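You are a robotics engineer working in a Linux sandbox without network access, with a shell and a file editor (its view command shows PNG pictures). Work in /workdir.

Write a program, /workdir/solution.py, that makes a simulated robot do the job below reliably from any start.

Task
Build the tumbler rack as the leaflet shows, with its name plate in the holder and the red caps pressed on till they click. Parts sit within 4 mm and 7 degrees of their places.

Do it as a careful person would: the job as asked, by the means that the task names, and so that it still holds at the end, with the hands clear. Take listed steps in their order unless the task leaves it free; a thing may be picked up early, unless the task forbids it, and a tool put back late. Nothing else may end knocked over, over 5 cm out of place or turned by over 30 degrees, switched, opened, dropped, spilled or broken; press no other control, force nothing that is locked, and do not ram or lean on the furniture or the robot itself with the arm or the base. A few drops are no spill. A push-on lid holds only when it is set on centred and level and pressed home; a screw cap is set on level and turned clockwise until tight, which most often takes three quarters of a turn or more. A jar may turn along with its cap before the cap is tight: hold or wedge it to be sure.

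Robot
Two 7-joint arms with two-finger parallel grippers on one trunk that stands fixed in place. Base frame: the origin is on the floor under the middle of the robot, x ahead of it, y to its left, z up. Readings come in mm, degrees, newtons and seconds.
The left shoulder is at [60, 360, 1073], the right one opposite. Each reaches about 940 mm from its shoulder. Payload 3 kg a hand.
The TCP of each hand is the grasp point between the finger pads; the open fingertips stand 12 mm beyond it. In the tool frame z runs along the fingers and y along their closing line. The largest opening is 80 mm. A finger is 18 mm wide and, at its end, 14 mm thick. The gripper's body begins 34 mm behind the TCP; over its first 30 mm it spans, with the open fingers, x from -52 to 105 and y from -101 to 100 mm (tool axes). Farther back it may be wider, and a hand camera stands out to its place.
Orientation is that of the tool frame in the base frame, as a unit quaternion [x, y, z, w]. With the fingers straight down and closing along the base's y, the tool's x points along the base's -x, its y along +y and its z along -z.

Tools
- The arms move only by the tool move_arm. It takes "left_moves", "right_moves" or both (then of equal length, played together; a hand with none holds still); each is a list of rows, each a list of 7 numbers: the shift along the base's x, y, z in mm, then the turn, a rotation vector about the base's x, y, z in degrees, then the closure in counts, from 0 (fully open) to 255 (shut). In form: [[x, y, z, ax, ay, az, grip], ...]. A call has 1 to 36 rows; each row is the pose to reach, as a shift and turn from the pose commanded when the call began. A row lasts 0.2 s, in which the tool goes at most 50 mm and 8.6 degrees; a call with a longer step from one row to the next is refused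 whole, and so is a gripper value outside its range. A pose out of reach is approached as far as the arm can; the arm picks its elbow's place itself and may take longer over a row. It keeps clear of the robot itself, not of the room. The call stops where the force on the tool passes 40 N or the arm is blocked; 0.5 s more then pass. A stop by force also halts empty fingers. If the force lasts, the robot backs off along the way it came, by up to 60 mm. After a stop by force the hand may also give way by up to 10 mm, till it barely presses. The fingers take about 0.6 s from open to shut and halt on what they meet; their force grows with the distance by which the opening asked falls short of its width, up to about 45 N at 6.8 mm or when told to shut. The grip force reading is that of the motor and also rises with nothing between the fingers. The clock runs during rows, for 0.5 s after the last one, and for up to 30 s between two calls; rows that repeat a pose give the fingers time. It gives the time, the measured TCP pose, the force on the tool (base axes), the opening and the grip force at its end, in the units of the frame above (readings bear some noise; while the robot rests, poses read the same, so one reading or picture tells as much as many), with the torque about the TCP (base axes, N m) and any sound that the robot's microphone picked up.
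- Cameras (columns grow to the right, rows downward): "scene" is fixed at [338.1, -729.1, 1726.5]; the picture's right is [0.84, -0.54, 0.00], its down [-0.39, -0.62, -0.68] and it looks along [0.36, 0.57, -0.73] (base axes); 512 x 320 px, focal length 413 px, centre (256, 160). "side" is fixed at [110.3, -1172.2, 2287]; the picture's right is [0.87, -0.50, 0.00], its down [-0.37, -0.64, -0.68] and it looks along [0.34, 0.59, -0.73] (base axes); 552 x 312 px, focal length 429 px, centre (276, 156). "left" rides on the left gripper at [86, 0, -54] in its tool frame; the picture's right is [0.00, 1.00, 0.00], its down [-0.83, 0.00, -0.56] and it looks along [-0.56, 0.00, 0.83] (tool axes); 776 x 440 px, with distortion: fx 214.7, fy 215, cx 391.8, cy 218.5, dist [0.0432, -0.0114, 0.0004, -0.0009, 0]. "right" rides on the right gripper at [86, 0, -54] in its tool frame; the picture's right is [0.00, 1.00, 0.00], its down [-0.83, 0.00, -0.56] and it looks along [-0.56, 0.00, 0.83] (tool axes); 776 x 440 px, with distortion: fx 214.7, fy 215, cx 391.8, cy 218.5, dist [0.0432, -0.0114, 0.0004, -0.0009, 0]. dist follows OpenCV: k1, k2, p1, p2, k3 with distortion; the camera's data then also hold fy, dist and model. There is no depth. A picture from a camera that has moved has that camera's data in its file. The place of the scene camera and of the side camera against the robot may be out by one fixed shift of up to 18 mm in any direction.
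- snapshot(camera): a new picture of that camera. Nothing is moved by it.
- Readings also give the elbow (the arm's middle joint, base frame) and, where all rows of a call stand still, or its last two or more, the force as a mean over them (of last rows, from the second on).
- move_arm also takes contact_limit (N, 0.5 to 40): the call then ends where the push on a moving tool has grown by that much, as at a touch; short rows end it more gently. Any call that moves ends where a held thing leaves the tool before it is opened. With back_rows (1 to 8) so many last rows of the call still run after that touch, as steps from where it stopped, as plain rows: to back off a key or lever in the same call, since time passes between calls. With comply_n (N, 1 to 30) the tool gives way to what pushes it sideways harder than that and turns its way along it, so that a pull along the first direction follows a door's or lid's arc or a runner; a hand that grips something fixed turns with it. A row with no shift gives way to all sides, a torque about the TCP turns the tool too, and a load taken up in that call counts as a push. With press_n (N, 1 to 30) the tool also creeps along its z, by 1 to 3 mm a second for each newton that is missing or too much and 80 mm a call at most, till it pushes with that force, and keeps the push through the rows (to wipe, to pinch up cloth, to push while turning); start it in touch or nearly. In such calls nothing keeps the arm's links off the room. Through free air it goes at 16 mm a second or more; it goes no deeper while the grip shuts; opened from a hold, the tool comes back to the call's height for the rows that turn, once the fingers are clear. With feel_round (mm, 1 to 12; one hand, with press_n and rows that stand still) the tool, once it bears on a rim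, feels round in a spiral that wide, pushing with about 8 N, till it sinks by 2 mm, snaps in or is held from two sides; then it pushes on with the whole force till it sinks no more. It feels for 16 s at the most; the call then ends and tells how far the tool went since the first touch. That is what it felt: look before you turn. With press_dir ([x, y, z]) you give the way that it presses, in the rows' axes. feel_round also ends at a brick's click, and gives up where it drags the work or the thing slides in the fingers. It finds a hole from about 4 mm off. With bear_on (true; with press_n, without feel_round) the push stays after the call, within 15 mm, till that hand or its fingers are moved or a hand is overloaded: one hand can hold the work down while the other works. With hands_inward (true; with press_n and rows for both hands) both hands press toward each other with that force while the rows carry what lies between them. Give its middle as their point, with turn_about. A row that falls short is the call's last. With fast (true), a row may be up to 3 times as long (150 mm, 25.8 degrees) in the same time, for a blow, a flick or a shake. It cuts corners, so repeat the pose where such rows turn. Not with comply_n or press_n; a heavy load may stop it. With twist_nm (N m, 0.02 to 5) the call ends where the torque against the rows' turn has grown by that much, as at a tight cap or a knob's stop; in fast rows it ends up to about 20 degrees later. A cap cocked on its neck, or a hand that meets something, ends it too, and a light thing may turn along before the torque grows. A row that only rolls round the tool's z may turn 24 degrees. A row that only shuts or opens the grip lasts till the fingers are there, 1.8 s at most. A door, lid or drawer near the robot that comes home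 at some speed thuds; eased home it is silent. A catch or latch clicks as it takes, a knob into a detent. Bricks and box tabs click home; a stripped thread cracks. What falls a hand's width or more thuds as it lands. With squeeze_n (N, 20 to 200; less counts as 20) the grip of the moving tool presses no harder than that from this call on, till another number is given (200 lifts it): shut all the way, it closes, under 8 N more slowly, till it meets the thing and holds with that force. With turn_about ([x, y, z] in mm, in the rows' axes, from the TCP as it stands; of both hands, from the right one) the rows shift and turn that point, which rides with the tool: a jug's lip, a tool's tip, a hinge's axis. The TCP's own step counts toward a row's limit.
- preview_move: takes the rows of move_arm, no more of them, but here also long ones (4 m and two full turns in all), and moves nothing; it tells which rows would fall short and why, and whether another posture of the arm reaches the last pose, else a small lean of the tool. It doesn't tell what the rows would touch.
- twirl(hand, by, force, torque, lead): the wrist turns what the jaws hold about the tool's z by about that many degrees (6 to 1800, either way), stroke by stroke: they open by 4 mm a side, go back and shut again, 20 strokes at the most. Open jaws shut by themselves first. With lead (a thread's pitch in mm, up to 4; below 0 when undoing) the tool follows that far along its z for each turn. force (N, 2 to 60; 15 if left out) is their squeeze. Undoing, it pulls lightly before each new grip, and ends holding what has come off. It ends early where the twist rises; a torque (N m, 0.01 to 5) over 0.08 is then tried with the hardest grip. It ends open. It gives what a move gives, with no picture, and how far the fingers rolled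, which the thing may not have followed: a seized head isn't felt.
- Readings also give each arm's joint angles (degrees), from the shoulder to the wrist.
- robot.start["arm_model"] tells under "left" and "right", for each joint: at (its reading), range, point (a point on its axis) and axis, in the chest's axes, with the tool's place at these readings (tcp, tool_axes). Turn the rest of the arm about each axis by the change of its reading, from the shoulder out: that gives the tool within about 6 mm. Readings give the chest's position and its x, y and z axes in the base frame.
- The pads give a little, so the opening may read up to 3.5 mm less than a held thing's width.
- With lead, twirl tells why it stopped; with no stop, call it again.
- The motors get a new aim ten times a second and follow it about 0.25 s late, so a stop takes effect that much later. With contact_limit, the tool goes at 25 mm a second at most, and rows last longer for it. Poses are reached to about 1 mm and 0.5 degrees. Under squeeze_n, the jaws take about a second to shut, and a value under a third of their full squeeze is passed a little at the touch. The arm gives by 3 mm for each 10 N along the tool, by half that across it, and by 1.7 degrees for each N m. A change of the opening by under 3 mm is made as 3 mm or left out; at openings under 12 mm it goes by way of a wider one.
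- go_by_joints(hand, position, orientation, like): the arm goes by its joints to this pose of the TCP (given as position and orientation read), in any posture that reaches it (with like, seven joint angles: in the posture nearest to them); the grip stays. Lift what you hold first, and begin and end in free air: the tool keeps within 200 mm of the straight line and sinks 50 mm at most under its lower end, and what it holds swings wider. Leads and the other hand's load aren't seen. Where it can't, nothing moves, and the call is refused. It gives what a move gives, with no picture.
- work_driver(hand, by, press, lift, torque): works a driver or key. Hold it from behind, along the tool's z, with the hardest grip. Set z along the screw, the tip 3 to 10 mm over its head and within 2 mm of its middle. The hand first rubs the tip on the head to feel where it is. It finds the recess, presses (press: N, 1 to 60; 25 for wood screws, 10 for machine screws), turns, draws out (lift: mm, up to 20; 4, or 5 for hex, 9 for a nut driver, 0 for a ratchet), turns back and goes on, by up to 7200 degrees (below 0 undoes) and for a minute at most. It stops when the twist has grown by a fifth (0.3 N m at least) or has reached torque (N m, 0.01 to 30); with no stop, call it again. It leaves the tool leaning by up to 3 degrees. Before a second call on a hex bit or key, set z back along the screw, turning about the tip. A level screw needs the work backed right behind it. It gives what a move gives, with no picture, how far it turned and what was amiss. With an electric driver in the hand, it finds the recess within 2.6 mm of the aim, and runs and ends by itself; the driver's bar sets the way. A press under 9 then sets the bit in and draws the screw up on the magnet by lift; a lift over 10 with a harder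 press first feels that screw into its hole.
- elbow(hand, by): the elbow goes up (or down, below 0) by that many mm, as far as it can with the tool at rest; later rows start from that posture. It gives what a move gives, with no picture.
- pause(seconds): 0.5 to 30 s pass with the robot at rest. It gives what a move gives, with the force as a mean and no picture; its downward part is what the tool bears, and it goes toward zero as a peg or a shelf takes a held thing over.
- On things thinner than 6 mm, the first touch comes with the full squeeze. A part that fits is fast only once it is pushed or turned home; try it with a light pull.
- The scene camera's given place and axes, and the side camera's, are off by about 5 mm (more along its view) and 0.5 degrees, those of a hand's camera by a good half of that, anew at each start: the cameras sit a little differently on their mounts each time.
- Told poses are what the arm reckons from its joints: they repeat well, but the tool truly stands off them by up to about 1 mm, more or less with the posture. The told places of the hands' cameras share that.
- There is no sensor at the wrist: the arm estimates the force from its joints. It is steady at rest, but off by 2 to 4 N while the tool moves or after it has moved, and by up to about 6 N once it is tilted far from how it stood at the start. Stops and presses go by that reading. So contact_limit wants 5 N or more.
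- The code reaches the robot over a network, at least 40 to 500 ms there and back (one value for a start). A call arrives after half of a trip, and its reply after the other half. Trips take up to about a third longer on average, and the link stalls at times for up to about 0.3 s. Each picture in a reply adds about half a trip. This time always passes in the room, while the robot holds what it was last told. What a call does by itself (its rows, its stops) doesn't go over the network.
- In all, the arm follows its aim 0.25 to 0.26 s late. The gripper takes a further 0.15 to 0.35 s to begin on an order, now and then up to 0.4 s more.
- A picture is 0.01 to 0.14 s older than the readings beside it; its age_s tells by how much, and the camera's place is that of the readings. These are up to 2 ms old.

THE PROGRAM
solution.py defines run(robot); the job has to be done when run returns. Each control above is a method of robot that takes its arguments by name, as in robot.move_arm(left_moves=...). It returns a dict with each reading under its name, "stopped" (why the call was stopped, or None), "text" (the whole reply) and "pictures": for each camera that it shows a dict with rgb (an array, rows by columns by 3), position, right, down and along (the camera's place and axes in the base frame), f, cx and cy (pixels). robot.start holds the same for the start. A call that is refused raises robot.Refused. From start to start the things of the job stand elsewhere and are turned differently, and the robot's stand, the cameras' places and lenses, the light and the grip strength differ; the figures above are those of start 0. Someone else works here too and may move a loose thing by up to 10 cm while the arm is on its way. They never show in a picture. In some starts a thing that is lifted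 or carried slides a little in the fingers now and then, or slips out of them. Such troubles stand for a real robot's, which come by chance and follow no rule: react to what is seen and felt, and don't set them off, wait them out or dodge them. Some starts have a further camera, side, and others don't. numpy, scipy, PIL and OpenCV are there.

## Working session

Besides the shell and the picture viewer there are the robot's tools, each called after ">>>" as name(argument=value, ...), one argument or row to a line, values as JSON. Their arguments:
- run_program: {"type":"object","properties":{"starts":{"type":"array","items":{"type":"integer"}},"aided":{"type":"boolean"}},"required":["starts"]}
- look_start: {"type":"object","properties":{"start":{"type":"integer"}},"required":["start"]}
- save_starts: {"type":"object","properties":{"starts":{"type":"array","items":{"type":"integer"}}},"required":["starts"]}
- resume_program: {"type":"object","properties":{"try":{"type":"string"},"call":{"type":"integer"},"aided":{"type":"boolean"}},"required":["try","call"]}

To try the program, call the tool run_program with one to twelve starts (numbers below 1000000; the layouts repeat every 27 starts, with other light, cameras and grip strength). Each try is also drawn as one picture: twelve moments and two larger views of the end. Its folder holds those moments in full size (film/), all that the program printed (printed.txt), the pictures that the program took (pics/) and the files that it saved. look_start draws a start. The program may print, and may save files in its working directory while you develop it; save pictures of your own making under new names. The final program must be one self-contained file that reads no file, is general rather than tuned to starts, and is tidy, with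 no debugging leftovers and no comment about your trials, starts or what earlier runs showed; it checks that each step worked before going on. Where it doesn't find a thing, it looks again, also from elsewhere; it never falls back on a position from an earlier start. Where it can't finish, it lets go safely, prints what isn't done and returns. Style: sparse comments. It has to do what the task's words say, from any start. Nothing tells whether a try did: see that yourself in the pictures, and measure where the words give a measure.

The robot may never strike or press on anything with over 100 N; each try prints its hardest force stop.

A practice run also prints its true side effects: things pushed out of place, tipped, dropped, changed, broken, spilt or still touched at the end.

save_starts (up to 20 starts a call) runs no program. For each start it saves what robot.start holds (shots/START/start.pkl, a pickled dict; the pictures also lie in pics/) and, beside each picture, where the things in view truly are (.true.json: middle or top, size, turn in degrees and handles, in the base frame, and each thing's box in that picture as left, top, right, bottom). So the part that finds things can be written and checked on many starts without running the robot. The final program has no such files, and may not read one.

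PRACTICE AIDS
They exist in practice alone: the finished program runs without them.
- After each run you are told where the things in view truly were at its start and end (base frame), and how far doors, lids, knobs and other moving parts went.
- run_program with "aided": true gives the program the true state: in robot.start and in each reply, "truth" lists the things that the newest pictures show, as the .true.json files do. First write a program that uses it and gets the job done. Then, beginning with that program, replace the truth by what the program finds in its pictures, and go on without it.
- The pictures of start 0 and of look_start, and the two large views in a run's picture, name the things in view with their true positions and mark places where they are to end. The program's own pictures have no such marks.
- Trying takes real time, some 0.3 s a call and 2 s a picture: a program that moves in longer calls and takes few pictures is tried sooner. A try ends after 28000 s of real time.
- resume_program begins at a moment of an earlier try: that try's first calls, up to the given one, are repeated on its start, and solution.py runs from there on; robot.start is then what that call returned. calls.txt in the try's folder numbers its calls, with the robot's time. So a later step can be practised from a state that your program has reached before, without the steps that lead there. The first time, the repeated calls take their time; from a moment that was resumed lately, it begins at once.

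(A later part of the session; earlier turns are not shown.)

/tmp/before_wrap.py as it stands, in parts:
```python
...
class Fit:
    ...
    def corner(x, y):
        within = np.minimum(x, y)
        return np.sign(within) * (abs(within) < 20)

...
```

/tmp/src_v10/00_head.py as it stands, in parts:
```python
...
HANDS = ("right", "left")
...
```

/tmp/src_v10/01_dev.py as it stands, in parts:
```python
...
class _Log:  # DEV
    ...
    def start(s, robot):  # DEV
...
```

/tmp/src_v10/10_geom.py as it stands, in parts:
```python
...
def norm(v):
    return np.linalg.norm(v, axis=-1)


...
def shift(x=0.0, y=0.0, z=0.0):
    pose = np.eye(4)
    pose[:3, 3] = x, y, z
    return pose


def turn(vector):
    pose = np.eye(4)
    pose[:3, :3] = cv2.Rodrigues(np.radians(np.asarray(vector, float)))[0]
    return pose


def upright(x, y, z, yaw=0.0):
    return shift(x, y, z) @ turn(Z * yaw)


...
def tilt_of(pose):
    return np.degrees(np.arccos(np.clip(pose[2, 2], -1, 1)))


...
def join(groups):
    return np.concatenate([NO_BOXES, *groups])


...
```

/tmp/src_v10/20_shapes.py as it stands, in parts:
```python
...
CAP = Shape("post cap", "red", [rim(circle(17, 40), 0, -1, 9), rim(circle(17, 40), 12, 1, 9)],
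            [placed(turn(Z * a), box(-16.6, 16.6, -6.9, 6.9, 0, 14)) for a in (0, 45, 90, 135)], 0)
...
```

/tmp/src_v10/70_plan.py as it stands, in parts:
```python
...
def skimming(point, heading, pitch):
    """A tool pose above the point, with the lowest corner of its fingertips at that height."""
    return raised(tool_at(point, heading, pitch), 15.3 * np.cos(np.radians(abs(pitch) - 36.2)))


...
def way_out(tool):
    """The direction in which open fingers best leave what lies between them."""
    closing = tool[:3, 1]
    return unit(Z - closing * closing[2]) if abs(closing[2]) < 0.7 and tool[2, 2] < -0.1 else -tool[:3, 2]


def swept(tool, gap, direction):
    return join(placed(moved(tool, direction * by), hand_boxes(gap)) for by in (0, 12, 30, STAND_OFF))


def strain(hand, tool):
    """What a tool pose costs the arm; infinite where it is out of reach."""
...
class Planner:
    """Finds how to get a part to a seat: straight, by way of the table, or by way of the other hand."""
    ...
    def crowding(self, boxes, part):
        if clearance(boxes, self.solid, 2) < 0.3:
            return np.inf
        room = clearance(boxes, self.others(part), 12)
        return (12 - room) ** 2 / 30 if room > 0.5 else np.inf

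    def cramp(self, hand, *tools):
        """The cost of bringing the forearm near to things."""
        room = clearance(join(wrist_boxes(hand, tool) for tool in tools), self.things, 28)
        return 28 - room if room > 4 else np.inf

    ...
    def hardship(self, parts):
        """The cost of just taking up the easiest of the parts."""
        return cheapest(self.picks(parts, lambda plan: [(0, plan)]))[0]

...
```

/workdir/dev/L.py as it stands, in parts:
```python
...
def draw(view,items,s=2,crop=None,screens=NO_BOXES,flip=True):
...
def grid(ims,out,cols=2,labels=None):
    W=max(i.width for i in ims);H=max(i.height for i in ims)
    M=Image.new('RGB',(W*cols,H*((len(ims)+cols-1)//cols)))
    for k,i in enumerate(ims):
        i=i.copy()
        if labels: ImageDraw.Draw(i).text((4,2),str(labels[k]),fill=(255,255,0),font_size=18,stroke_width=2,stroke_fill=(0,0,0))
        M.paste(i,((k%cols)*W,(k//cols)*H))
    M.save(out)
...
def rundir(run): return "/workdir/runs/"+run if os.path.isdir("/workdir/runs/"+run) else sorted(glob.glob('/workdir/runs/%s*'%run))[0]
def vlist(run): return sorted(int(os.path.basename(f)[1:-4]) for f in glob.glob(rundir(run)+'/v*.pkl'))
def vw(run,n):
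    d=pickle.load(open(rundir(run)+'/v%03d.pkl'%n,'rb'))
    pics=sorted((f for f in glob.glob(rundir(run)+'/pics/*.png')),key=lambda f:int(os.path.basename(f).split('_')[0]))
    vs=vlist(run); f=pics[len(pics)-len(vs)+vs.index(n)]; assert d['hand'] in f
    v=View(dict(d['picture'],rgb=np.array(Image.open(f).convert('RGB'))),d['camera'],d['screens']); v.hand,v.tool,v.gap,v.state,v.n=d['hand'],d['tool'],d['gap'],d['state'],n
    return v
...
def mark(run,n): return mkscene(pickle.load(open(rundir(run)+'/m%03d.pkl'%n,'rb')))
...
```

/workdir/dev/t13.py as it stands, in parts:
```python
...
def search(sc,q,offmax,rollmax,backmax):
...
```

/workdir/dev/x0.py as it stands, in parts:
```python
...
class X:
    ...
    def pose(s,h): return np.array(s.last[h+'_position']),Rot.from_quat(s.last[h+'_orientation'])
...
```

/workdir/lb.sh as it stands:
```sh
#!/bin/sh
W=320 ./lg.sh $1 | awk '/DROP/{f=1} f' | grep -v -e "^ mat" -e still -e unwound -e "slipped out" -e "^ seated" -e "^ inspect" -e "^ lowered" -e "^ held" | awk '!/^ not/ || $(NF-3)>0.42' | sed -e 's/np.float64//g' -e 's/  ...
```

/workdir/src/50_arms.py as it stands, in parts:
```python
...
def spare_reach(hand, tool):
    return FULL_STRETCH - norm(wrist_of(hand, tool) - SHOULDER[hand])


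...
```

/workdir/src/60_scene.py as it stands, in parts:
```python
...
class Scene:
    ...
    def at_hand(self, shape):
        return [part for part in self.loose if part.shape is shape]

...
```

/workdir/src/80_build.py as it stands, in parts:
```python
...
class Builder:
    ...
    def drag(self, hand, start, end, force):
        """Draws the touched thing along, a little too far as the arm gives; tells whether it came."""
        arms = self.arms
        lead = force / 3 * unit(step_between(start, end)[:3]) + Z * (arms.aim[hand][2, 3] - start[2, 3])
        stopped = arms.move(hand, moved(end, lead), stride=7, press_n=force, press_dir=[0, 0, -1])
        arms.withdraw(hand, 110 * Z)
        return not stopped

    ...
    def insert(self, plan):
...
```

```bash
cd /workdir; F='grep -v -e view -e register -e ^......# -e ^..mat -e ^..still -e unwound -e ^.plan -e lowered -e pressed'; awk '/PLAN post cap/{f=1} f' runs/036_start876/log.txt | $F | sed -e 's/  */ /g' -e 's/np.float64//g' | cut -c1-220; grep "found post cap" runs/036_start876/log.txt | head -4
```

```text
PLAN post cap right 210.10 from [ 762.5 -251.1 748.2] yaw -9.3 tilt 0.0 to [ 593. -194.6 740. ] yaw -10.7 tilt 0.0 SPOT grasp [ 0. 0. 13.8] (34, 52) [ 0. -0. 0. 36.] [ 0. -0. 0. 34.] 88.01 236.08
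 confirm post cap 0.00 32 0.00 [ 0. 0. 0. -0. 0. -0.]
SETBACK the post cap is no longer where it was 
MARK 315 1001 s real
 found post cap [ 792.6 -308.8 748.7] yaw -17.9 tilt 0.0 0.92 117 0.99 0 []
PLAN post cap right 210.22 from [ 792.6 -308.8 748.7] yaw -17.9 tilt 0.0 to [ 593.3 -194.1 740. ] yaw -25.8 tilt 0.0 SPOT grasp [ 0. 0. 13.8] (34, 52) [ 0. 0. -0. 42.] [ 0. -0. 0. 34.] 64.54 235.58
 confirm post cap 0.95 33 1.00 [ 0.1 0.5 -0.4 0.1 -0.1 -0. ]
 held 0.80 [79.9] 26 [-0.2 -0.2 -0.3 0. -1.3 0. ] [1.6 0.3 1.7 0.7 1.9 0.8] [ 0. -0. 0.]
MARK 336 1082 s real
PLAN post cap left 202.68 from [ 593.3 -194.1 740. ] yaw -25.8 tilt 0.0 to [814.3 172.2 844. ] yaw -25.8 tilt 0.0 seat grasp [ 0. 0. 13.8] (34, 52) [ -0. -0. 0. -41.] [ -0. -0. 0. -41.] 29.02 29.89
 confirm post cap 0.88 33 0.96 [-0.9 -1.8 -0.4 -0.1 -0.1 -0.2]
SETBACK the fingers did not get round the post cap 
MARK 345 1102 s real
 found post cap [ 592.8 -194.3 740.1] yaw -1.4 tilt 0.0 0.86 113 0.91 0 []
PLAN post cap left 202.79 from [ 592.8 -194.3 740.1] yaw -1.4 tilt 0.0 to [814.3 173.4 844. ] yaw 4.4 tilt 0.0 seat grasp [ 0. 0. 13.8] (34, 52) [ 0. -0. 0. -136.] [ -0. 0. 0. -131.] 29.31 30.19
 confirm post cap 0.88 32 1.00 [-0.8 -1.2 -0.4 -0.1 0.1 0.2]
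SETBACK the fingers did not get round the post cap 
MARK 361 1146 s real
 found post cap [ 593.1 -194.2 740.3] yaw -16.1 tilt 0.0 0.91 113 0.91 0 []
PLAN post cap left 202.86 from [ 593.1 -194.2 740.3] yaw -16.1 tilt 0.0 to [814. 173.6 844. ] yaw -10.6 tilt 0.0 seat grasp [ 0. 0. 13.8] (34, 52) [ -0. 0. 0. -151.] [ -0. 0. 0. -146.] 29.14 30.54
 confirm post cap 0.92 32 0.99 [-1. -1.3 -0.4 -0.1 0.2 0.2]
 held 0.86 [85.8] 26 [-0.3 0.1 -0.5 -0.1 -1.2 -0. ] [1.7 0.3 1.7 0.7 1.8 0.8] [ 0. -0. 0.]
MARK 386 1247 s real
PLAN post cap right 206.84 from [ 926.1 -266.4 748.4] yaw -16.7 tilt 0.1 to [831. -63.9 844. ] yaw -10.8 tilt 0.0 seat grasp [-3. -1.7 16.6] (34, 52) [ 6. -27. 0. 13.] [ 9. -26. 0. 19.] 6.36 67.84
 confirm post cap 0.71 33 0.91 [-1.3 -0.2 -0.2 0. -0.1 -0. ]
 held 0.85 [85.3] 27 [-0.8 -0.2 -0.5 0. -0.5 0. ] [1.4 0.4 0.6 0.7 1.8 0.8] [ 0. -0. 0.]
MARK 404 1310 s real
PLAN post cap right 200.00 from [ 876.3 -173.9 748.5] yaw 17.5 tilt 0.0 to [ 856.3 -173.9 748.5] yaw 17.5 tilt 0.0 SHOVE grasp [ 5.7 -1.8 30.1] (0, 0) [ 0. -24. 0. 90.] [ 0. -24. 0. 90.] 24.83 43.84
 confirm post cap 0.85 20 0.93 [-1.3 0.5 0. 0. 0. -0.1]
MARK 412 1356 s real
 found post cap [ 853.8 -173.6 748.3] yaw 0.3 tilt 0.0 0.87 104 0.95 0 []
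PLAN post cap right 208.69 from [ 853.8 -173.6 748.3] yaw 0.3 tilt 0.0 to [579.4 155.4 844. ] yaw 4.2 tilt 0.0 seat grasp [ 0. 0. 16.2] (34, 52) [19. -5. 0. 75.] [20. -4. 0. 79.] 10.73 128.04
 confirm post cap 0.86 23 0.91 [ 0.1 0.5 0.2 0.1 -0.1 -0. ]
 held 0.79 [79.1] 29 [-0.4 -0.3 0. -0.1 -1. 0. ] [1.6 0.4 1. 0.7 2.1 0.8] [ 0.1 -0. 0. ]
MARK 435 1436 s real
PLAN post cap right 200.00 from [ 924.9 -375.2 745.5] yaw -1.2 tilt 16.5 to [ 907.6 -365.2 745.5] yaw -1.2 tilt 16.5 SHOVE grasp [-1.8 2.6 32.7] (0, 0) [-15. -27. 0. 90.] [-15. -27. 0. 90.] 10.77 27.43
 confirm post cap 0.82 35 1.00 [-0.3 1.5 -0.2 0.5 -0.3 -0.2]
MARK 443 1530 s real
 found post cap [ 928.3 -371. 744.6] yaw -1.4 tilt 15.9 0.92 79 0.94 0 []
PLAN post cap right 200.00 from [ 928.3 -371. 744.6] yaw -1.4 tilt 15.9 to [ 893.3 -371. 744.6] yaw -1.4 tilt 15.9 SHOVE grasp [ 4.9 7. 32.1] (0, 0) [-19. -33. 0. 105.] [-19. -33. 0. 105.] 9.26 43.17
 confirm post cap 0.98 27 1.00 [-1.3 0.9 -0.1 -0.1 0.1 0. ]
MARK 457 1601 s real
 found post cap [ 927.5 -372.1 746.2] yaw 0.4 tilt 14.5 0.89 69 0.93 0 []
PLAN post cap right 200.00 from [ 927.5 -372.1 746.2] yaw 0.4 tilt 14.5 to [ 893.7 -363.1 746.2] yaw 0.4 tilt 14.5 SHOVE grasp [-7.1 6.3 32.3] (0, 0) [-19. -33. 0. 105.] [-19. -33. 0. 105.] 21.74 54.17
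 confirm post cap 0.89 29 1.00 [ 0.5 0.9 -0.3 0.1 0.1 0.2]
MARK 471 1683 s real
 found post cap [ 932.4 -373.2 745.1] yaw -19.2 tilt 14.5 0.89 72 0.91 0 []
PLAN post cap right 200.00 from [ 932.4 -373.2 745.1] yaw -19.2 tilt 14.5 to [ 897.4 -373.2 745.1] yaw -19.2 tilt 14.5 SHOVE grasp [-8.7 7.7 32.6] (0, 0) [-15. -27. 0. 90.] [-15. -27. 0. 90.] 8.32 42.46
 confirm post cap 0.85 36 1.00 [-0.9 0.8 -0.3 0.6 -0.3 -0.3]
MARK 485 1791 s real
 found post cap [ 931.2 -378.7 740.4] yaw -0.2 tilt 0.0 0.93 73 0.91 0 []
PLAN post cap right 200.00 from [ 931.2 -378.7 740.4] yaw -0.2 tilt 0.0 to [ 871.2 -378.7 740.4] yaw -0.2 tilt 0.0 SHOVE grasp [-7.1 3.6 32.2] (0, 0) [-15. -27. 0. -90.] [-15. -27. 0. -90.] 7.92 66.28
 confirm post cap 0.83 32 1.00 [-1. 0.3 -0.3 -0.2 0. 0. ]
MARK 500 1856 s real
 found post cap [ 932. -379. 740.3] yaw 17.4 tilt 0.0 0.93 70 0.91 0 []
PLAN post cap right 200.00 from [ 932. -379. 740.3] yaw 17.4 tilt 0.0 to [ 874.1 -394.5 740.3] yaw 17.4 tilt 0.0 SHOVE grasp [-10.7 -10.5 32.2] (0, 0) [-16. -27. 0. 90.] [-16. -27. 0. 90.] 7.30 63.57
 confirm post cap 0.52 12 0.98 [-0.8 0.5 -0. 0. -0. 0. ]
MARK 514 1970 s real
 found post cap [ 932.3 -378.9 740.3] yaw -0.5 tilt 0.0 0.91 71 0.87 0 []
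PLAN post cap right 200.00 from [ 932.3 -378.9 740.3] yaw -0.5 tilt 0.0 to [ 874.4 -394.4 740.3] yaw -0.5 tilt 0.0 SHOVE grasp [-5.1 -1.4 32.2] (0, 0) [-16. -27. 0. 105.] [-16. -27. 0. 105.] 5.02 61.54
 confirm post cap 0.90 35 0.99 [-0.7 1.1 -0.1 0. -0. -0. ]
MARK 528 2083 s real
 found post cap [ 931.6 -379.3 740.4] yaw -0.1 tilt 0.0 0.90 73 0.87 0 []
PLAN post cap right 200.00 from [ 931.6 -379.3 740.4] yaw -0.1 tilt 0.0 to [ 873.6 -394.8 740.4] yaw -0.1 tilt 0.0 SHOVE grasp [ -7.1 -13.2 32.2] (0, 0) [-16. -27. 0. 90.] [-16. -27. 0. 90.] 7.82 64.09
 confirm post cap 0.35 8 0.97 [-0.6 0.2 -0. 0. 0. 0. ]
MARK 542 2214 s real
 found post cap [ 933.2 -379.6 740.6] yaw 17.1 tilt 0.0 0.92 97 0.90 0 []
PLAN post cap right 200.00 from [ 933.2 -379.6 740.6] yaw 17.1 tilt 0.0 to [ 875.2 -395.1 740.6] yaw 17.1 tilt 0.0 SHOVE grasp [-12.2 -8.9 32.9] (0, 0) [-19. -33. 0. 90.] [-19. -33. 0. 90.] 17.04 72.91
 confirm post cap 0.90 22 1.00 [-0.8 1.1 -0.2 -0. -0.1 0. ]
MARK 556 2301 s real
 found post cap [ 933.8 -379.6 740.2] yaw 17.0 tilt 0.0 0.92 97 0.90 0 []
PLAN post cap right 200.00 from [ 933.8 -379.6 740.2] yaw 17.0 tilt 0.0 to [ 875.8 -395.2 740.2] yaw 17.0 tilt 0.0 SHOVE grasp [-6.9 1.9 32.8] (0, 0) [-19. -33. 0. 105.] [-19. -33. 0. 105.] 14.36 70.49
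 confirm post cap 0.90 33 0.99 [-1.2 1. -0.2 0. -0. 0. ]
MARK 570 2380 s real
 found post cap [ 933.9 -379.5 740.4] yaw 17.3 tilt 0.0 0.93 71 0.89 0 []
PLAN post cap right 200.00 from [ 933.9 -379.5 740.4] yaw 17.3 tilt 0.0 to [ 898.9 -379.5 740.4] yaw 17.3 tilt 0.0 SHOVE grasp [-2.3 0.5 32.8] (0, 0) [-19. -33. 0. 105.] [-19. -33. 0. 105.] 9.60 43.46
 confirm post cap 0.92 35 0.98 [-1. 1. -0.2 0.1 -0. -0. ]
MARK 584 2474 s real
 found post cap [ 911.9 -376.4 740.2] yaw 17.2 tilt 0.0 0.92 72 0.92 0 []
PLAN post cap right 200.00 from [ 911.9 -376.4 740.2] yaw 17.2 tilt 0.0 to [ 911.9 -356.4 740.2] yaw 17.2 tilt 0.0 SHOVE grasp [-0.8 -1.2 32.2] (0, 0) [-15. -27. 0. 105.] [-15. -27. 0. 105.] 20.22 19.54
 confirm post cap 0.94 37 0.99 [-1.3 0.2 -0.1 0.1 0. 0. ]
MARK 598 2570 s real
 found post cap [ 913.1 -358.9 740.3] yaw -17.5 tilt 0.0 0.91 93 0.92 0 []
PLAN post cap right 209.27 from [ 913.1 -358.9 740.3] yaw -17.5 tilt 0.0 to [595.9 -80.4 844. ] yaw -25.9 tilt 0.0 seat grasp [-3. 1.7 16.8] (34, 52) [-30. -27. 0. 132.] [-33. -22. 0. 124.] 9.68 200.60
 confirm post cap 0.88 33 1.00 [-0.6 1.3 -0. 0.1 0.1 -0.3]
 held 0.85 [85.1] 25 [-0.4 -0.3 0.2 0.1 -0.9 0. ] [0.4 0.3 0.7 0.8 1.6 0.8] [ 0. 0. -0.]
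  found post cap [ 762.5 -251.1  748.2] yaw -9.3 tilt 0.0 0.91 153 0.99 0 []
  found post cap [ 923.2 -266.1  748.1] yaw -17.0 tilt 0.1 0.91 106 0.96 0 []
  found post cap [ 873.8 -173.3  748.3] yaw 17.2 tilt 0.0 0.90 83 0.92 0 []
  found post cap [ 924.9 -375.2  745.5] yaw -1.2 tilt 16.5 0.89 102 0.92 0 []
```

```bash
cd /workdir; cat > /tmp/p.py <<'E'
import sys; sys.path.insert(0,'/workdir/dev')
from L import *
run='036_start876'
vs=[n for n in vlist(run) if 485<n<520]
print(vs)
ims=[]
for n in vs[:4]:
    v=vw(run,n); ims.append(draw(v,[],s=1.2))
grid(ims,'/tmp/a.png',2,vs)
E
python3 /tmp/p.py; grep -n "def hand_boxes" -B14 -A8 src/20_shapes.py src/10_geom.py | cut -d- -f3- | cut -c1-170
```

```text
[487, 489, 491, 496, 502, 504, 506, 510, 516, 518]
```

View /tmp/a.png

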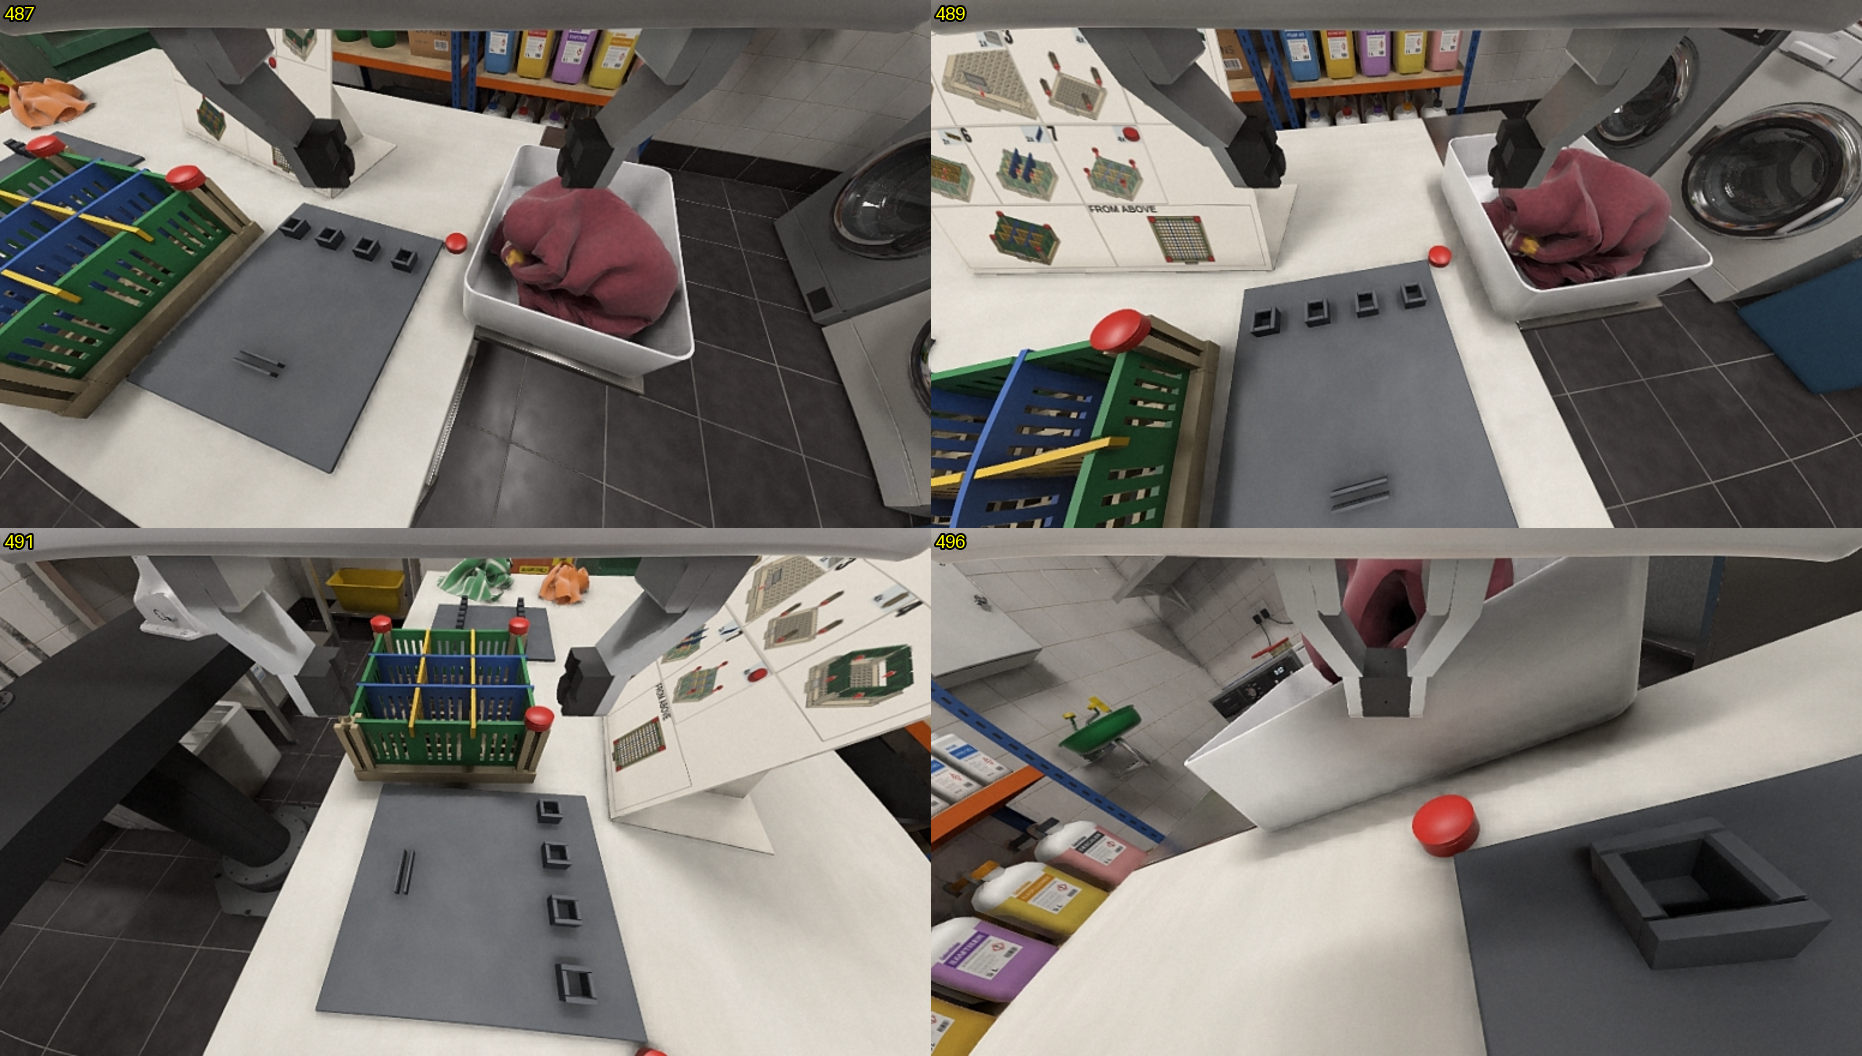

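```bash
cd /workdir; cat > dev/t67.py <<'E'
import glob,re
import numpy as np
def arr(s): return np.array(s.split(),float)
for f in sorted(glob.glob('/workdir/runs/0[23]*/log.txt')):
    L=open(f).read().split('\n'); run=f.split('/')[3]; n=int(re.search(r'start(\d+)',run)[1])
    for i,l in enumerate(L):
        m=re.match(r'PLAN post cap (\w+) [\d.]+ from \[(.*?)\] yaw \S+ tilt (\S+) to \[(.*?)\].*SHOVE grasp \[(.*?)\] \(0, 0\) \[(.*?)\]',l)
        if m:
            a,b=arr(m[2]),arr(m[4]); drag=None; res=None
            for k in L[i+1:i+60]:
                if k.startswith('PLAN'): break
                if 'press_n' in k: drag=re.search(r'err \[(.*?)\] F \[(.*?)\]',k)
                q=re.match(r'  found post cap \[(.*?)\]',k)
                if q and np.linalg.norm(arr(q[1])-a)<120 and res is None: res=arr(q[1])
            if drag and res is not None: print(run,'L%d'%(n%27),m[1][0],a.round(),'tilt',m[3],'want',(b-a)[:2].round(),'got',(res-a).round(),'lean',arr(m[6])[[0,1,3]],'dz',arr(drag[1])[2])
E
python3 dev/t67.py | sed -e 's/  */ /g' -e 's/\.\]/]/g' -e 's/\. / /g'; grep -n "PALM\b" -A7 src/20_shapes.py | head -40
```

```text
022_start48 L21 r [ 926 -413 747] tilt 20.0 want [-34 9] got [-33 9 1] lean [-19 -33 105] dz 1.8
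023_start52 L25 r [ 914 -487 740] tilt 0.0 want [-35 0] got [-32 1 0] lean [-15 -27 90] dz -0.2
027_start66 L12 r [ 873 -173 748] tilt 0.0 want [-20 0] got [-18 0 0] lean [ 0 -24 90] dz -0.1
027_start66 L12 r [ 924 -375 745] tilt 16.7 want [-17 10] got [-2 5 1] lean [-15 -27 90] dz -4.5
027_start66 L12 r [ 922 -370 746] tilt 14.9 want [-20 0] got [ 0 -6 -6] lean [-19 -33 105] dz -5.0
027_start66 L12 r [ 922 -376 740] tilt 0.0 want [-60 0] got [-13 1 -0] lean [-19 -33 105] dz -12.3
027_start66 L12 r [ 909 -376 740] tilt 0.1 want [-34 -9] got [-34 -9 0] lean [-16 -27 105] dz -0.2
027_start66 L12 r [ 875 -385 740] tilt 0.0 want [-20 0] got [-20 2 0] lean [-15 -27 105] dz 0.1
027_start73 L19 r [ 929 -366 748] tilt 0.1 want [-35 0] got [-33 2 0] lean [-19 -33 105] dz -0.1
027_start73 L19 r [ 896 -363 748] tilt 0.0 want [-14 -14] got [-13 -10 -0] lean [-16 -27 90] dz -2.8
027_start73 L19 r [ 883 -373 747] tilt 25.6 want [-20 0] got [-5 1 -1] lean [-12 -21 105] dz -1.8
027_start73 L19 r [ 878 -372 747] tilt 24.3 want [-14 -14] got [-4 -3 0] lean [-15 -27 90] dz -8.3
027_start73 L19 r [ 874 -375 747] tilt 18.8 want [-19 5] got [-16 6 -1] lean [-15 -27 105] dz -0.2
027_start73 L19 r [ 858 -370 746] tilt 19.7 want [-17 10] got [-17 8 2] lean [ -8 -13 105] dz 0.2
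027_start74 L20 r [ 929 -330 747] tilt 19.9 want [-14 14] got [ 3 2 -1] lean [ 0 -31 120] dz -6.2
027_start74 L20 r [ 932 -329 746] tilt 17.1 want [-17 10] got [-0 4 1] lean [-19 -33 150] dz -4.8
027_start74 L20 r [ 932 -324 747] tilt 17.3 want [-19 5] got [-16 5 1] lean [ 0 -38 135] dz 2.1
027_start74 L20 r [ 916 -319 748] tilt 0.1 want [-10 17] got [-9 16 -0] lean [ 0 -31 135] dz -0.1
027_start74 L20 r [ 907 -303 748] tilt 0.1 want [-5 19] got [-5 19 0] lean [ -0 -31 0] dz 0.0
027_start74 L20 r [ 901 -284 748] tilt 0.0 want [ 5 -19] got [ 5 -18 -0] lean [ -0 -31 -0] dz 0.1
027_start74 L20 r [ 906 -302 748] tilt 0.1 want [ 0 20] got [-1 18 0] lean [ 0 -31 30] dz 0.0
027_start77 L23 r [ 933 -440 746] tilt 14.5 want [-20 0] got [-15 0 3] lean [ -0 -38 -0] dz 2.1
029_start1 L1 r [ 921 -391 748] tilt 0.0 want [-5 19] got [-5 20 0] lean [-19 -33 120] dz 0.2
029_start12 L12 r [ 873 -172 748] tilt 0.0 want [-35 0] got [-21 1 -0] lean [ 0 -24 90] dz -2.8
032_start0 L0 r [ 822 -143 759] tilt 160.4 want [-14 -14] got [-15 -16 1] lean [ 29 -11 -75] dz 0.4
032_start0 L0 r [ 807 -159 760] tilt 155.6 want [-17 -10] got [-19 -10 -0] lean [23 -8 75] dz 0.0
033_start1 L1 r [ 920 -391 748] tilt 0.0 want [-19 -5] got [-19 -5 -0] lean [-19 -33 120] dz -0.1
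033_start10 L10 r [ 936 -423 746] tilt 15.2 want [-20 0] got [2 1 0] lean [ 0 -38 135] dz -4.9
033_start10 L10 r [ 938 -422 746] tilt 10.6 want [-20 0] got [ 0 0 -2] lean [-19 -33 150] dz -5.2
033_start16 L16 r [ 637 -153 748] tilt 24.0 want [-10 -17] got [ -9 -11 0] lean [ 29 -11 90] dz 0.6
033_start20 L20 r [ 928 -331 747] tilt 20.1 want [-14 14] got [ 4 1 -2] lean [ 0 -31 120] dz -5.9
033_start20 L20 r [ 932 -330 746] tilt 16.8 want [-25 25] got [1 2 1] lean [-19 -33 150] dz -10.6
033_start23 L23 r [ 933 -440 747] tilt 13.4 want [-20 0] got [-18 2 0] lean [ 0 -38 0] dz 0.9
035_start565 L25 r [ 913 -487 740] tilt 0.1 want [-35 0] got [-1 -0 -0] lean [-19 -33 105] dz -12.0
035_start565 L25 r [ 912 -487 740] tilt 0.0 want [-35 0] got [-8 -0 -0] lean [-12 -21 105] dz -10.5
035_start565 L25 r [ 904 -487 740] tilt 0.1 want [-20 0] got [0 1 0] lean [-19 -33 105] dz -11.1
035_start565 L25 r [ 905 -487 740] tilt 0.1 want [-35 0] got [-34 -2 0] lean [-19 -33 105] dz 0.9
035_start626 L5 r [ 938 -379 746] tilt 12.8 want [-20 0] got [-16 1 -0] lean [ -0 -38 0] dz 1.4
036_start876 L12 r [ 876 -174 748] tilt 0.0 want [-20 0] got [-22 0 -0] lean [ 0 -24 90] dz 0.1
036_start876 L12 r [ 925 -375 746] tilt 16.5 want [-17 10] got [ 3 4 -1] lean [-15 -27 90] dz -7.3
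036_start876 L12 r [ 928 -371 745] tilt 15.9 want [-35 0] got [-1 -1 2] lean [-19 -33 105] dz -10.7
036_start876 L12 r [ 928 -372 746] tilt 14.5 want [-34 9] got [ 5 -1 -1] lean [-19 -33 105] dz -16.4
036_start876 L12 r [ 932 -373 745] tilt 14.5 want [-35 0] got [-1 -6 -5] lean [-15 -27 90] dz -14.5
036_start876 L12 r [ 931 -379 740] tilt 0.0 want [-60 0] got [ 1 -0 -0] lean [-15 -27 -90] dz -9.2
036_start876 L12 r [ 932 -379 740] tilt 0.0 want [-58 -16] got [0 0 0] lean [-16 -27 90] dz -12.6
036_start876 L12 r [ 932 -379 740] tilt 0.0 want [-58 -16] got [-1 -0 0] lean [-16 -27 105] dz -14.4
036_start876 L12 r [ 932 -379 740] tilt 0.0 want [-58 -16] got [ 2 -0 0] lean [-16 -27 90] dz -12.9
036_start876 L12 r [ 933 -380 741] tilt 0.0 want [-58 -16] got [ 1 0 -0] lean [-19 -33 90] dz -7.5
036_start876 L12 r [ 934 -380 740] tilt 0.0 want [-58 -16] got [0 0 0] lean [-19 -33 105] dz -14.5
036_start876 L12 r [ 934 -380 740] tilt 0.0 want [-35 0] got [-22 3 -0] lean [-19 -33 105] dz -3.7
036_start876 L12 r [ 912 -376 740] tilt 0.0 want [ 0 20] got [ 1 18 0] lean [-15 -27 105] dz -0.2
036_start992 L20 r [ 928 -331 747] tilt 22.7 want [-17 10] got [ 8 2 -2] lean [ -0 -31 120] dz -13.3
036_start992 L20 r [ 935 -329 746] tilt 12.7 want [-25 25] got [ 2 1 -2] lean [-19 -33 150] dz -13.0
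```

```bash
cd /workdir; cat > dev/t68.py <<'E'
import glob,re
import numpy as np
def arr(s): return np.array(s.split(),float)
rows=[]
for f in sorted(glob.glob('/workdir/runs/0[23]*/log.txt')):
    L=open(f).read().split('\n'); run=f.split('/')[3]; n=int(re.search(r'start(\d+)',run)[1])
    for i,l in enumerate(L):
        m=re.match(r'PLAN post cap (\w+) ([\d.]+) from \[(.*?)\] yaw \S+ tilt (\S+) to \[(.*?)\].* (seat|SPOT|HANDOVER) grasp \[(.*?)\] \((.*?)\) \[(.*?)\] \[.*?\] (\S+)',l)
        if m and (float(m[10])<16 or arr(m[3])[0]>905):
            res='?'
            for k in L[i+1:i+60]:
                if k.startswith('PLAN'): break
                if k.startswith('SETBACK'): res=k[8:50]; break
                if k.startswith(' plan'): res='ok'; break
            rows.append((n%27,run,m[1][0],m[2],arr(m[3]).round(),m[4],m[6],arr(m[7]),m[8],arr(m[9])[[0,1,3]],m[10],res))
for r in sorted(rows,key=lambda r:r[:2]): print(*r)
E
python3 dev/t68.py | sed -e 's/  */ /g' -e 's/\.\]/]/g' -e 's/\. / /g'; grep -n "PALM" -B1 -A5 src/10_geom.py src/30_view.py src/20_shapes.py | cut -c1-190 | head -50
```

```text
1 027_start55 r 205.42 [ 829 -185 748] 0.1 seat [ 0 0 13.8] 34, 52 [ 0 -0 150] 10.97 ok
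1 027_start55 r 208.24 [ 920 -391 748] 0.0 seat [-3.5 0 16.8] 34, 52 [-20 -29 145] 14.76 ok
1 029_start1 r 205.74 [ 830 -185 748] 0.0 seat [ 0 0 13.8] 34, 52 [ 0 -0 150] 10.44 ok
1 029_start1 r 205.85 [ 916 -371 748] 0.1 seat [ 0 0 16.6] 34, 52 [ -8 -27 -17] 15.53 ok
1 033_start1 r 205.84 [ 829 -185 748] 0.0 seat [ 0 0 13.8] 34, 52 [ 0 -0 148] 10.80 ok
1 035_start595 r 206.20 [ 864 -440 740] 0.1 seat [ 0 0 16.2] 34, 52 [-19 -5 104] 9.14 ok
2 033_start2 r 204.57 [ 844 -414 749] 0.0 seat [ 0 0 15.2] 34, 52 [-10 0 -92] 14.38 ok
2 033_start2 r 204.51 [ 845 -414 748] 0.0 seat [ 0 0 15.2] 34, 52 [-10 -0 -90] 14.56 ok
2 036_start731 r 204.58 [ 845 -415 749] 0.0 seat [ 0 0 15.2] 34, 52 [-10 0 -90] 13.79 ok
4 036_start760 r 206.64 [ 929 -297 748] 0.1 seat [-3.4 0.9 16.6] 34, 52 [ 2 -28 4] 6.50 ok
5 027_start86 r 212.89 [ 938 -378 746] 12.3 seat [-6.5 0 16.6] 34, 52 [ -6 -32 174] 5.04 ok
5 033_start5 r 213.19 [ 939 -378 745] 10.9 seat [-6.3 1.7 16.6] 34, 52 [ -3 -34 178] 6.94 ok
5 035_start626 r 205.95 [ 922 -378 746] 9.4 seat [ 0 0 16.8] 34, 52 [ 2 -29 2] 9.09 ok
6 027_start60 r 206.81 [ 920 -420 748] 0.1 seat [ 0 0 16.7] 34, 52 [-15 -26 149] 8.04 ok
6 035_start654 r 205.80 [ 919 -420 748] 0.1 seat [ 0 0 16.6] 34, 52 [-13 -25 -28] 7.65 ok
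6 036_start789 r 206.12 [ 919 -420 748] 0.1 seat [ 0 0 16.6] 34, 52 [-14 -24 -30] 6.46 ok
8 035_start251 r 204.64 [ 918 -403 748] 0.0 seat [ 0 0 16.6] 34, 52 [ -1 -28 -1] 14.94 ok
8 036_start818 r 204.66 [ 919 -403 748] 0.0 seat [ 0 0 16.6] 34, 52 [ -1 -28 -1] 14.62 ok
10 027_start64 r 214.90 [ 937 -422 744] 17.3 seat [-6.3 1.7 16.2] 34, 52 [ -6 -34 170] 5.62 ok
10 033_start10 r 213.25 [ 939 -421 746] 9.2 seat [-5.6 3.2 16.6] 34, 52 [-10 -35 168] 6.79 ok
10 035_start685 r 215.15 [ 936 -423 744] 16.4 seat [-6.3 1.7 16.2] 34, 52 [-12 -34 166] 6.07 ok
10 036_start847 r 215.68 [ 935 -423 744] 17.0 seat [-6.3 1.7 16.2] 34, 52 [ -7 -34 171] 7.76 ok
12 027_start66 r 212.84 [ 922 -266 748] 0.1 seat [ 0 0 16.6] 34, 52 [ 2 -28 4] 7.18 ok
12 027_start66 r 215.62 [ 855 -173 748] 0.0 seat [ 0 0 16.6] 34, 52 [28 -5 79] 10.99 ok
12 029_start12 r 212.85 [ 922 -266 748] 0.0 seat [ 0 0 16.6] 34, 52 [ 6 -27 13] 6.90 ok
12 029_start12 r 214.92 [ 852 -172 748] 0.1 seat [ 0 0 16.2] 34, 52 [19 -5 76] 11.93 ok
12 036_start876 r 206.84 [ 926 -266 748] 0.1 seat [-3 -1.7 16.6] 34, 52 [ 6 -27 13] 6.36 ok
12 036_start876 r 208.69 [ 854 -174 748] 0.0 seat [ 0 0 16.2] 34, 52 [19 -5 75] 10.73 ok
12 036_start876 r 209.27 [ 913 -359 740] 0.0 seat [-3 1.7 16.8] 34, 52 [-30 -27 132] 9.68 ok
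14 033_start14 r 208.45 [ 862 -347 748] 0.1 seat [ 0 0 15.2] 34, 52 [ -9 -3 -71] 6.67 ok
14 036_start905 r 208.98 [ 863 -347 748] 0.0 seat [ 0 0 16.2] 34, 52 [-19 -5 -75] 9.09 ok
18 035_start477 r 207.72 [ 913 -446 748] 0.0 seat [ 0 0 16.8] 34, 52 [-25 -25 135] 9.85 ok
18 036_start963 r 207.69 [ 913 -445 748] 0.0 seat [ 0 0 16.8] 34, 52 [-25 -25 135] 10.23 ok
19 027_start73 l 208.37 [ 719 -195 748] 0.0 seat [-0.9 3.4 16.8] 34, 52 [ 2 -40 -178] 10.21 ok
20 027_start74 r 218.02 [ 906 -284 748] 0.1 seat [-6.5 0 17.9] 34, 44 [ 1 -52 181] 46.29 an arm was stopped 
20 027_start74 r 223.92 [ 906 -284 748] 0.1 SPOT [ 0 0 16.6] 34, 52 [ 1 -28 1] 24.52 ok
20 033_start20 r 221.61 [ 933 -329 747] 14.4 SPOT [-3.5 0 16.2] 34, 52 [-13 -36 166] 8.12 ok
20 036_start992 r 218.07 [ 937 -328 744] 14.0 seat [-6.3 1.7 17.9] 34, 44 [-16 -36 163] 5.02 ok
21 022_start48 r 6.69 [ 893 -404 748] 0.0 seat [ 0 0 16.7] 34, 52 [-26 -15 120] 7.53 ok
23 027_start77 r 204.83 [ 918 -440 748] 0.0 seat [ 0 0 16.6] 34, 52 [ -0 -28 -1] 12.43 ok
23 033_start23 r 205.47 [ 915 -438 748] 9.2 seat [ 0 0 16.8] 34, 52 [ -3 -29 -3] 14.38 ok
23 036_start1022 r 211.99 [ 931 -439 747] 17.5 seat [-3.5 0 16.2] 34, 52 [ -9 -34 171] 6.88 ok
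24 035_start537 r 204.96 [ 921 -304 748] 0.1 seat [ 0 0 16.6] 34, 52 [ 1 -28 2] 11.50 ok
25 023_start52 r 9.33 [ 882 -486 741] 0.0 seat [ 0 0 16.7] 34, 42 [-26 -15 120] 15.16 ok
25 035_start565 r 208.11 [ 871 -488 740] 0.0 seat [ 0 0 16.7] 34, 52 [-29 -9 108] 11.28 ok
src/30_view.py-6-FINGER = ((9, 12, 0, 12.3), (9, 14, -8, 0), (10, 17, -13, -8), (10.5, 21.5, -18, -13), (10.5, 26, -36, -18))
src/30_view.py:7:PALM = join([box(-18, 18, -102, 102, -52, -34), box(-26, 26, -104, 104, -126, -52), box(-53, -26, -20, 20, -88, -46.5),
src/30_view.py-8-             box(26, 80, -10, 10, -98, -66), placed(MOUNT, box(-22, 22, -13, 13, -25, -2)),
src/30_view.py-9-             box(-46, 46, -46, 46, -260, -100)])
src/30_view.py-10-
src/30_view.py-11-
src/30_view.py-12-def finger_boxes(gap):
--
src/30_view.py-18-def hand_boxes(gap):
src/30_view.py:19:    return join([finger_boxes(gap), PALM])
src/30_view.py-20-
src/30_view.py-21-
src/30_view.py-22-class View:
src/30_view.py-23-    def __init__(self, picture, camera, screens=NO_BOXES):
src/30_view.py-24-        self.picture, self.camera, self.screens = picture, camera, screens
```

```bash
cd /workdir; cat > dev/t69.py <<'E'
from L import *
cases=[('036_start876',435),('036_start876',386),('036_start992',378),('035_start565',372),('033_start10',None),('027_start73',None)]
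def farcaps():
    out=[]
    for run,n in cases:
        ms=sorted(int(os.path.basename(f)[1:-4]) for f in glob.glob(rundir(run)+'/m*.pkl'))
        for m in ([n] if n else ms[::-1]):
            sc=mark(run,m)
            caps=[p for p in sc.at_hand(CAP) if p.pose[0,3]>905]
            if caps: out.append((run,m,sc,max(caps,key=lambda p:-p.pose[1,3]))); break
    return out
if __name__=='__main__':
  C=farcaps(); del C[1]
  run,m,sc,p=C[0]; sc=mark(run,m); p=sc.at_hand(CAP)[0]; p.pose=upright(932,-379,740.2,0); C.append((run,'flat',sc,p))
  for run,m,sc,part in C:
    P=Planner(sc,CAP,{h:[] for h in HANDS})
    print(run,m,part.pose[:3,3],round(tilt_of(part.pose)),'corner',sc.corner[:2,3],'mat',sc.mats['right'][:2,3],'hardship',P.hardship([part]))
    res=[]
    for heading,pitch,roll,rise,back in itertools.product(range(0,360,5),(20,28,33,38,-20,-30,-35,-40,-45,-52),(0,-8,8,-15,15),(1.5,4,7),(0,3.5,6.5)):
        g=turn(Z*heading)@shift(z=7.5)@turn(X*roll)@shift(z=-7.5)@skimming((-back*np.sign(pitch),0,rise),0,pitch)
        tool=part.pose@g
        if strain('right',tool)==np.inf: continue
        boxes=join([swept(tool,44,way_out(tool)),swept(tool,34,Z)])
        c=P.crowding(boxes,part)
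        if c<np.inf and P.cramp('right',tool)<np.inf: res.append((abs(roll),rise,back,heading,pitch,roll,round(c,1),round(spare_reach('right',tool))))
    cnt=collections.Counter(r[:3] for r in res)
    print('  ',sorted(cnt.items()))
E
cd dev; time python3 t69.py
```

```text
036_start876 435 [ 924.92 -375.17  745.5 ] 16 corner [ 541.05 -447.6 ] mat [ 777.88 -236.68] hardship inf
   [((8, 4, 6.5), 1), ((15, 7, 3.5), 4), ((15, 7, 6.5), 8)]
036_start992 378 [ 927.75 -330.78  746.87] 23 corner [ 540.1  -447.58] mat [ 774.1  -235.58] hardship inf
   []
035_start565 372 [ 913.31 -486.8   740.16] 0 corner [ 542.18 -546.77] mat [ 774.18 -334.77] hardship inf
   []
033_start10 408 [ 936.28 -423.35  745.61] 15 corner [ 544.   -547.52] mat [ 775.33 -335.52] hardship 13.396111044714711
   [((0, 1.5, 3.5), 1), ((0, 1.5, 6.5), 2), ((0, 4, 3.5), 1), ((0, 4, 6.5), 3), ((0, 7, 3.5), 1), ((0, 7, 6.5), 3), ((8, 1.5, 3.5), 1), ((8, 1.5, 6.5), 3), ((8, 4, 3.5), 1), ((8, 4, 6.5), 4), ((8, 7, 3.5), 3), ((8, 7, 6.5), 6), ((15, 4, 3.5), 2), ((15, 4, 6.5), 3), ((15, 7, 3.5), 3), ((15, 7, 6.5), 5)]
027_start73 367 [ 929.25 -365.57  747.84] 0 corner [ 544.   -448.09] mat [ 787.52 -240.09] hardship inf
   [((8, 7, 6.5), 1), ((15, 4, 0), 2), ((15, 7, 0), 2), ((15, 7, 3.5), 4), ((15, 7, 6.5), 4)]
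036_start876 flat [ 932.  -379.   740.2] 0 corner [ 541.05 -447.6 ] mat [ 777.88 -236.68] hardship inf
   []
real	0m28.357s
user	0m28.140s
sys	0m0.087s
```

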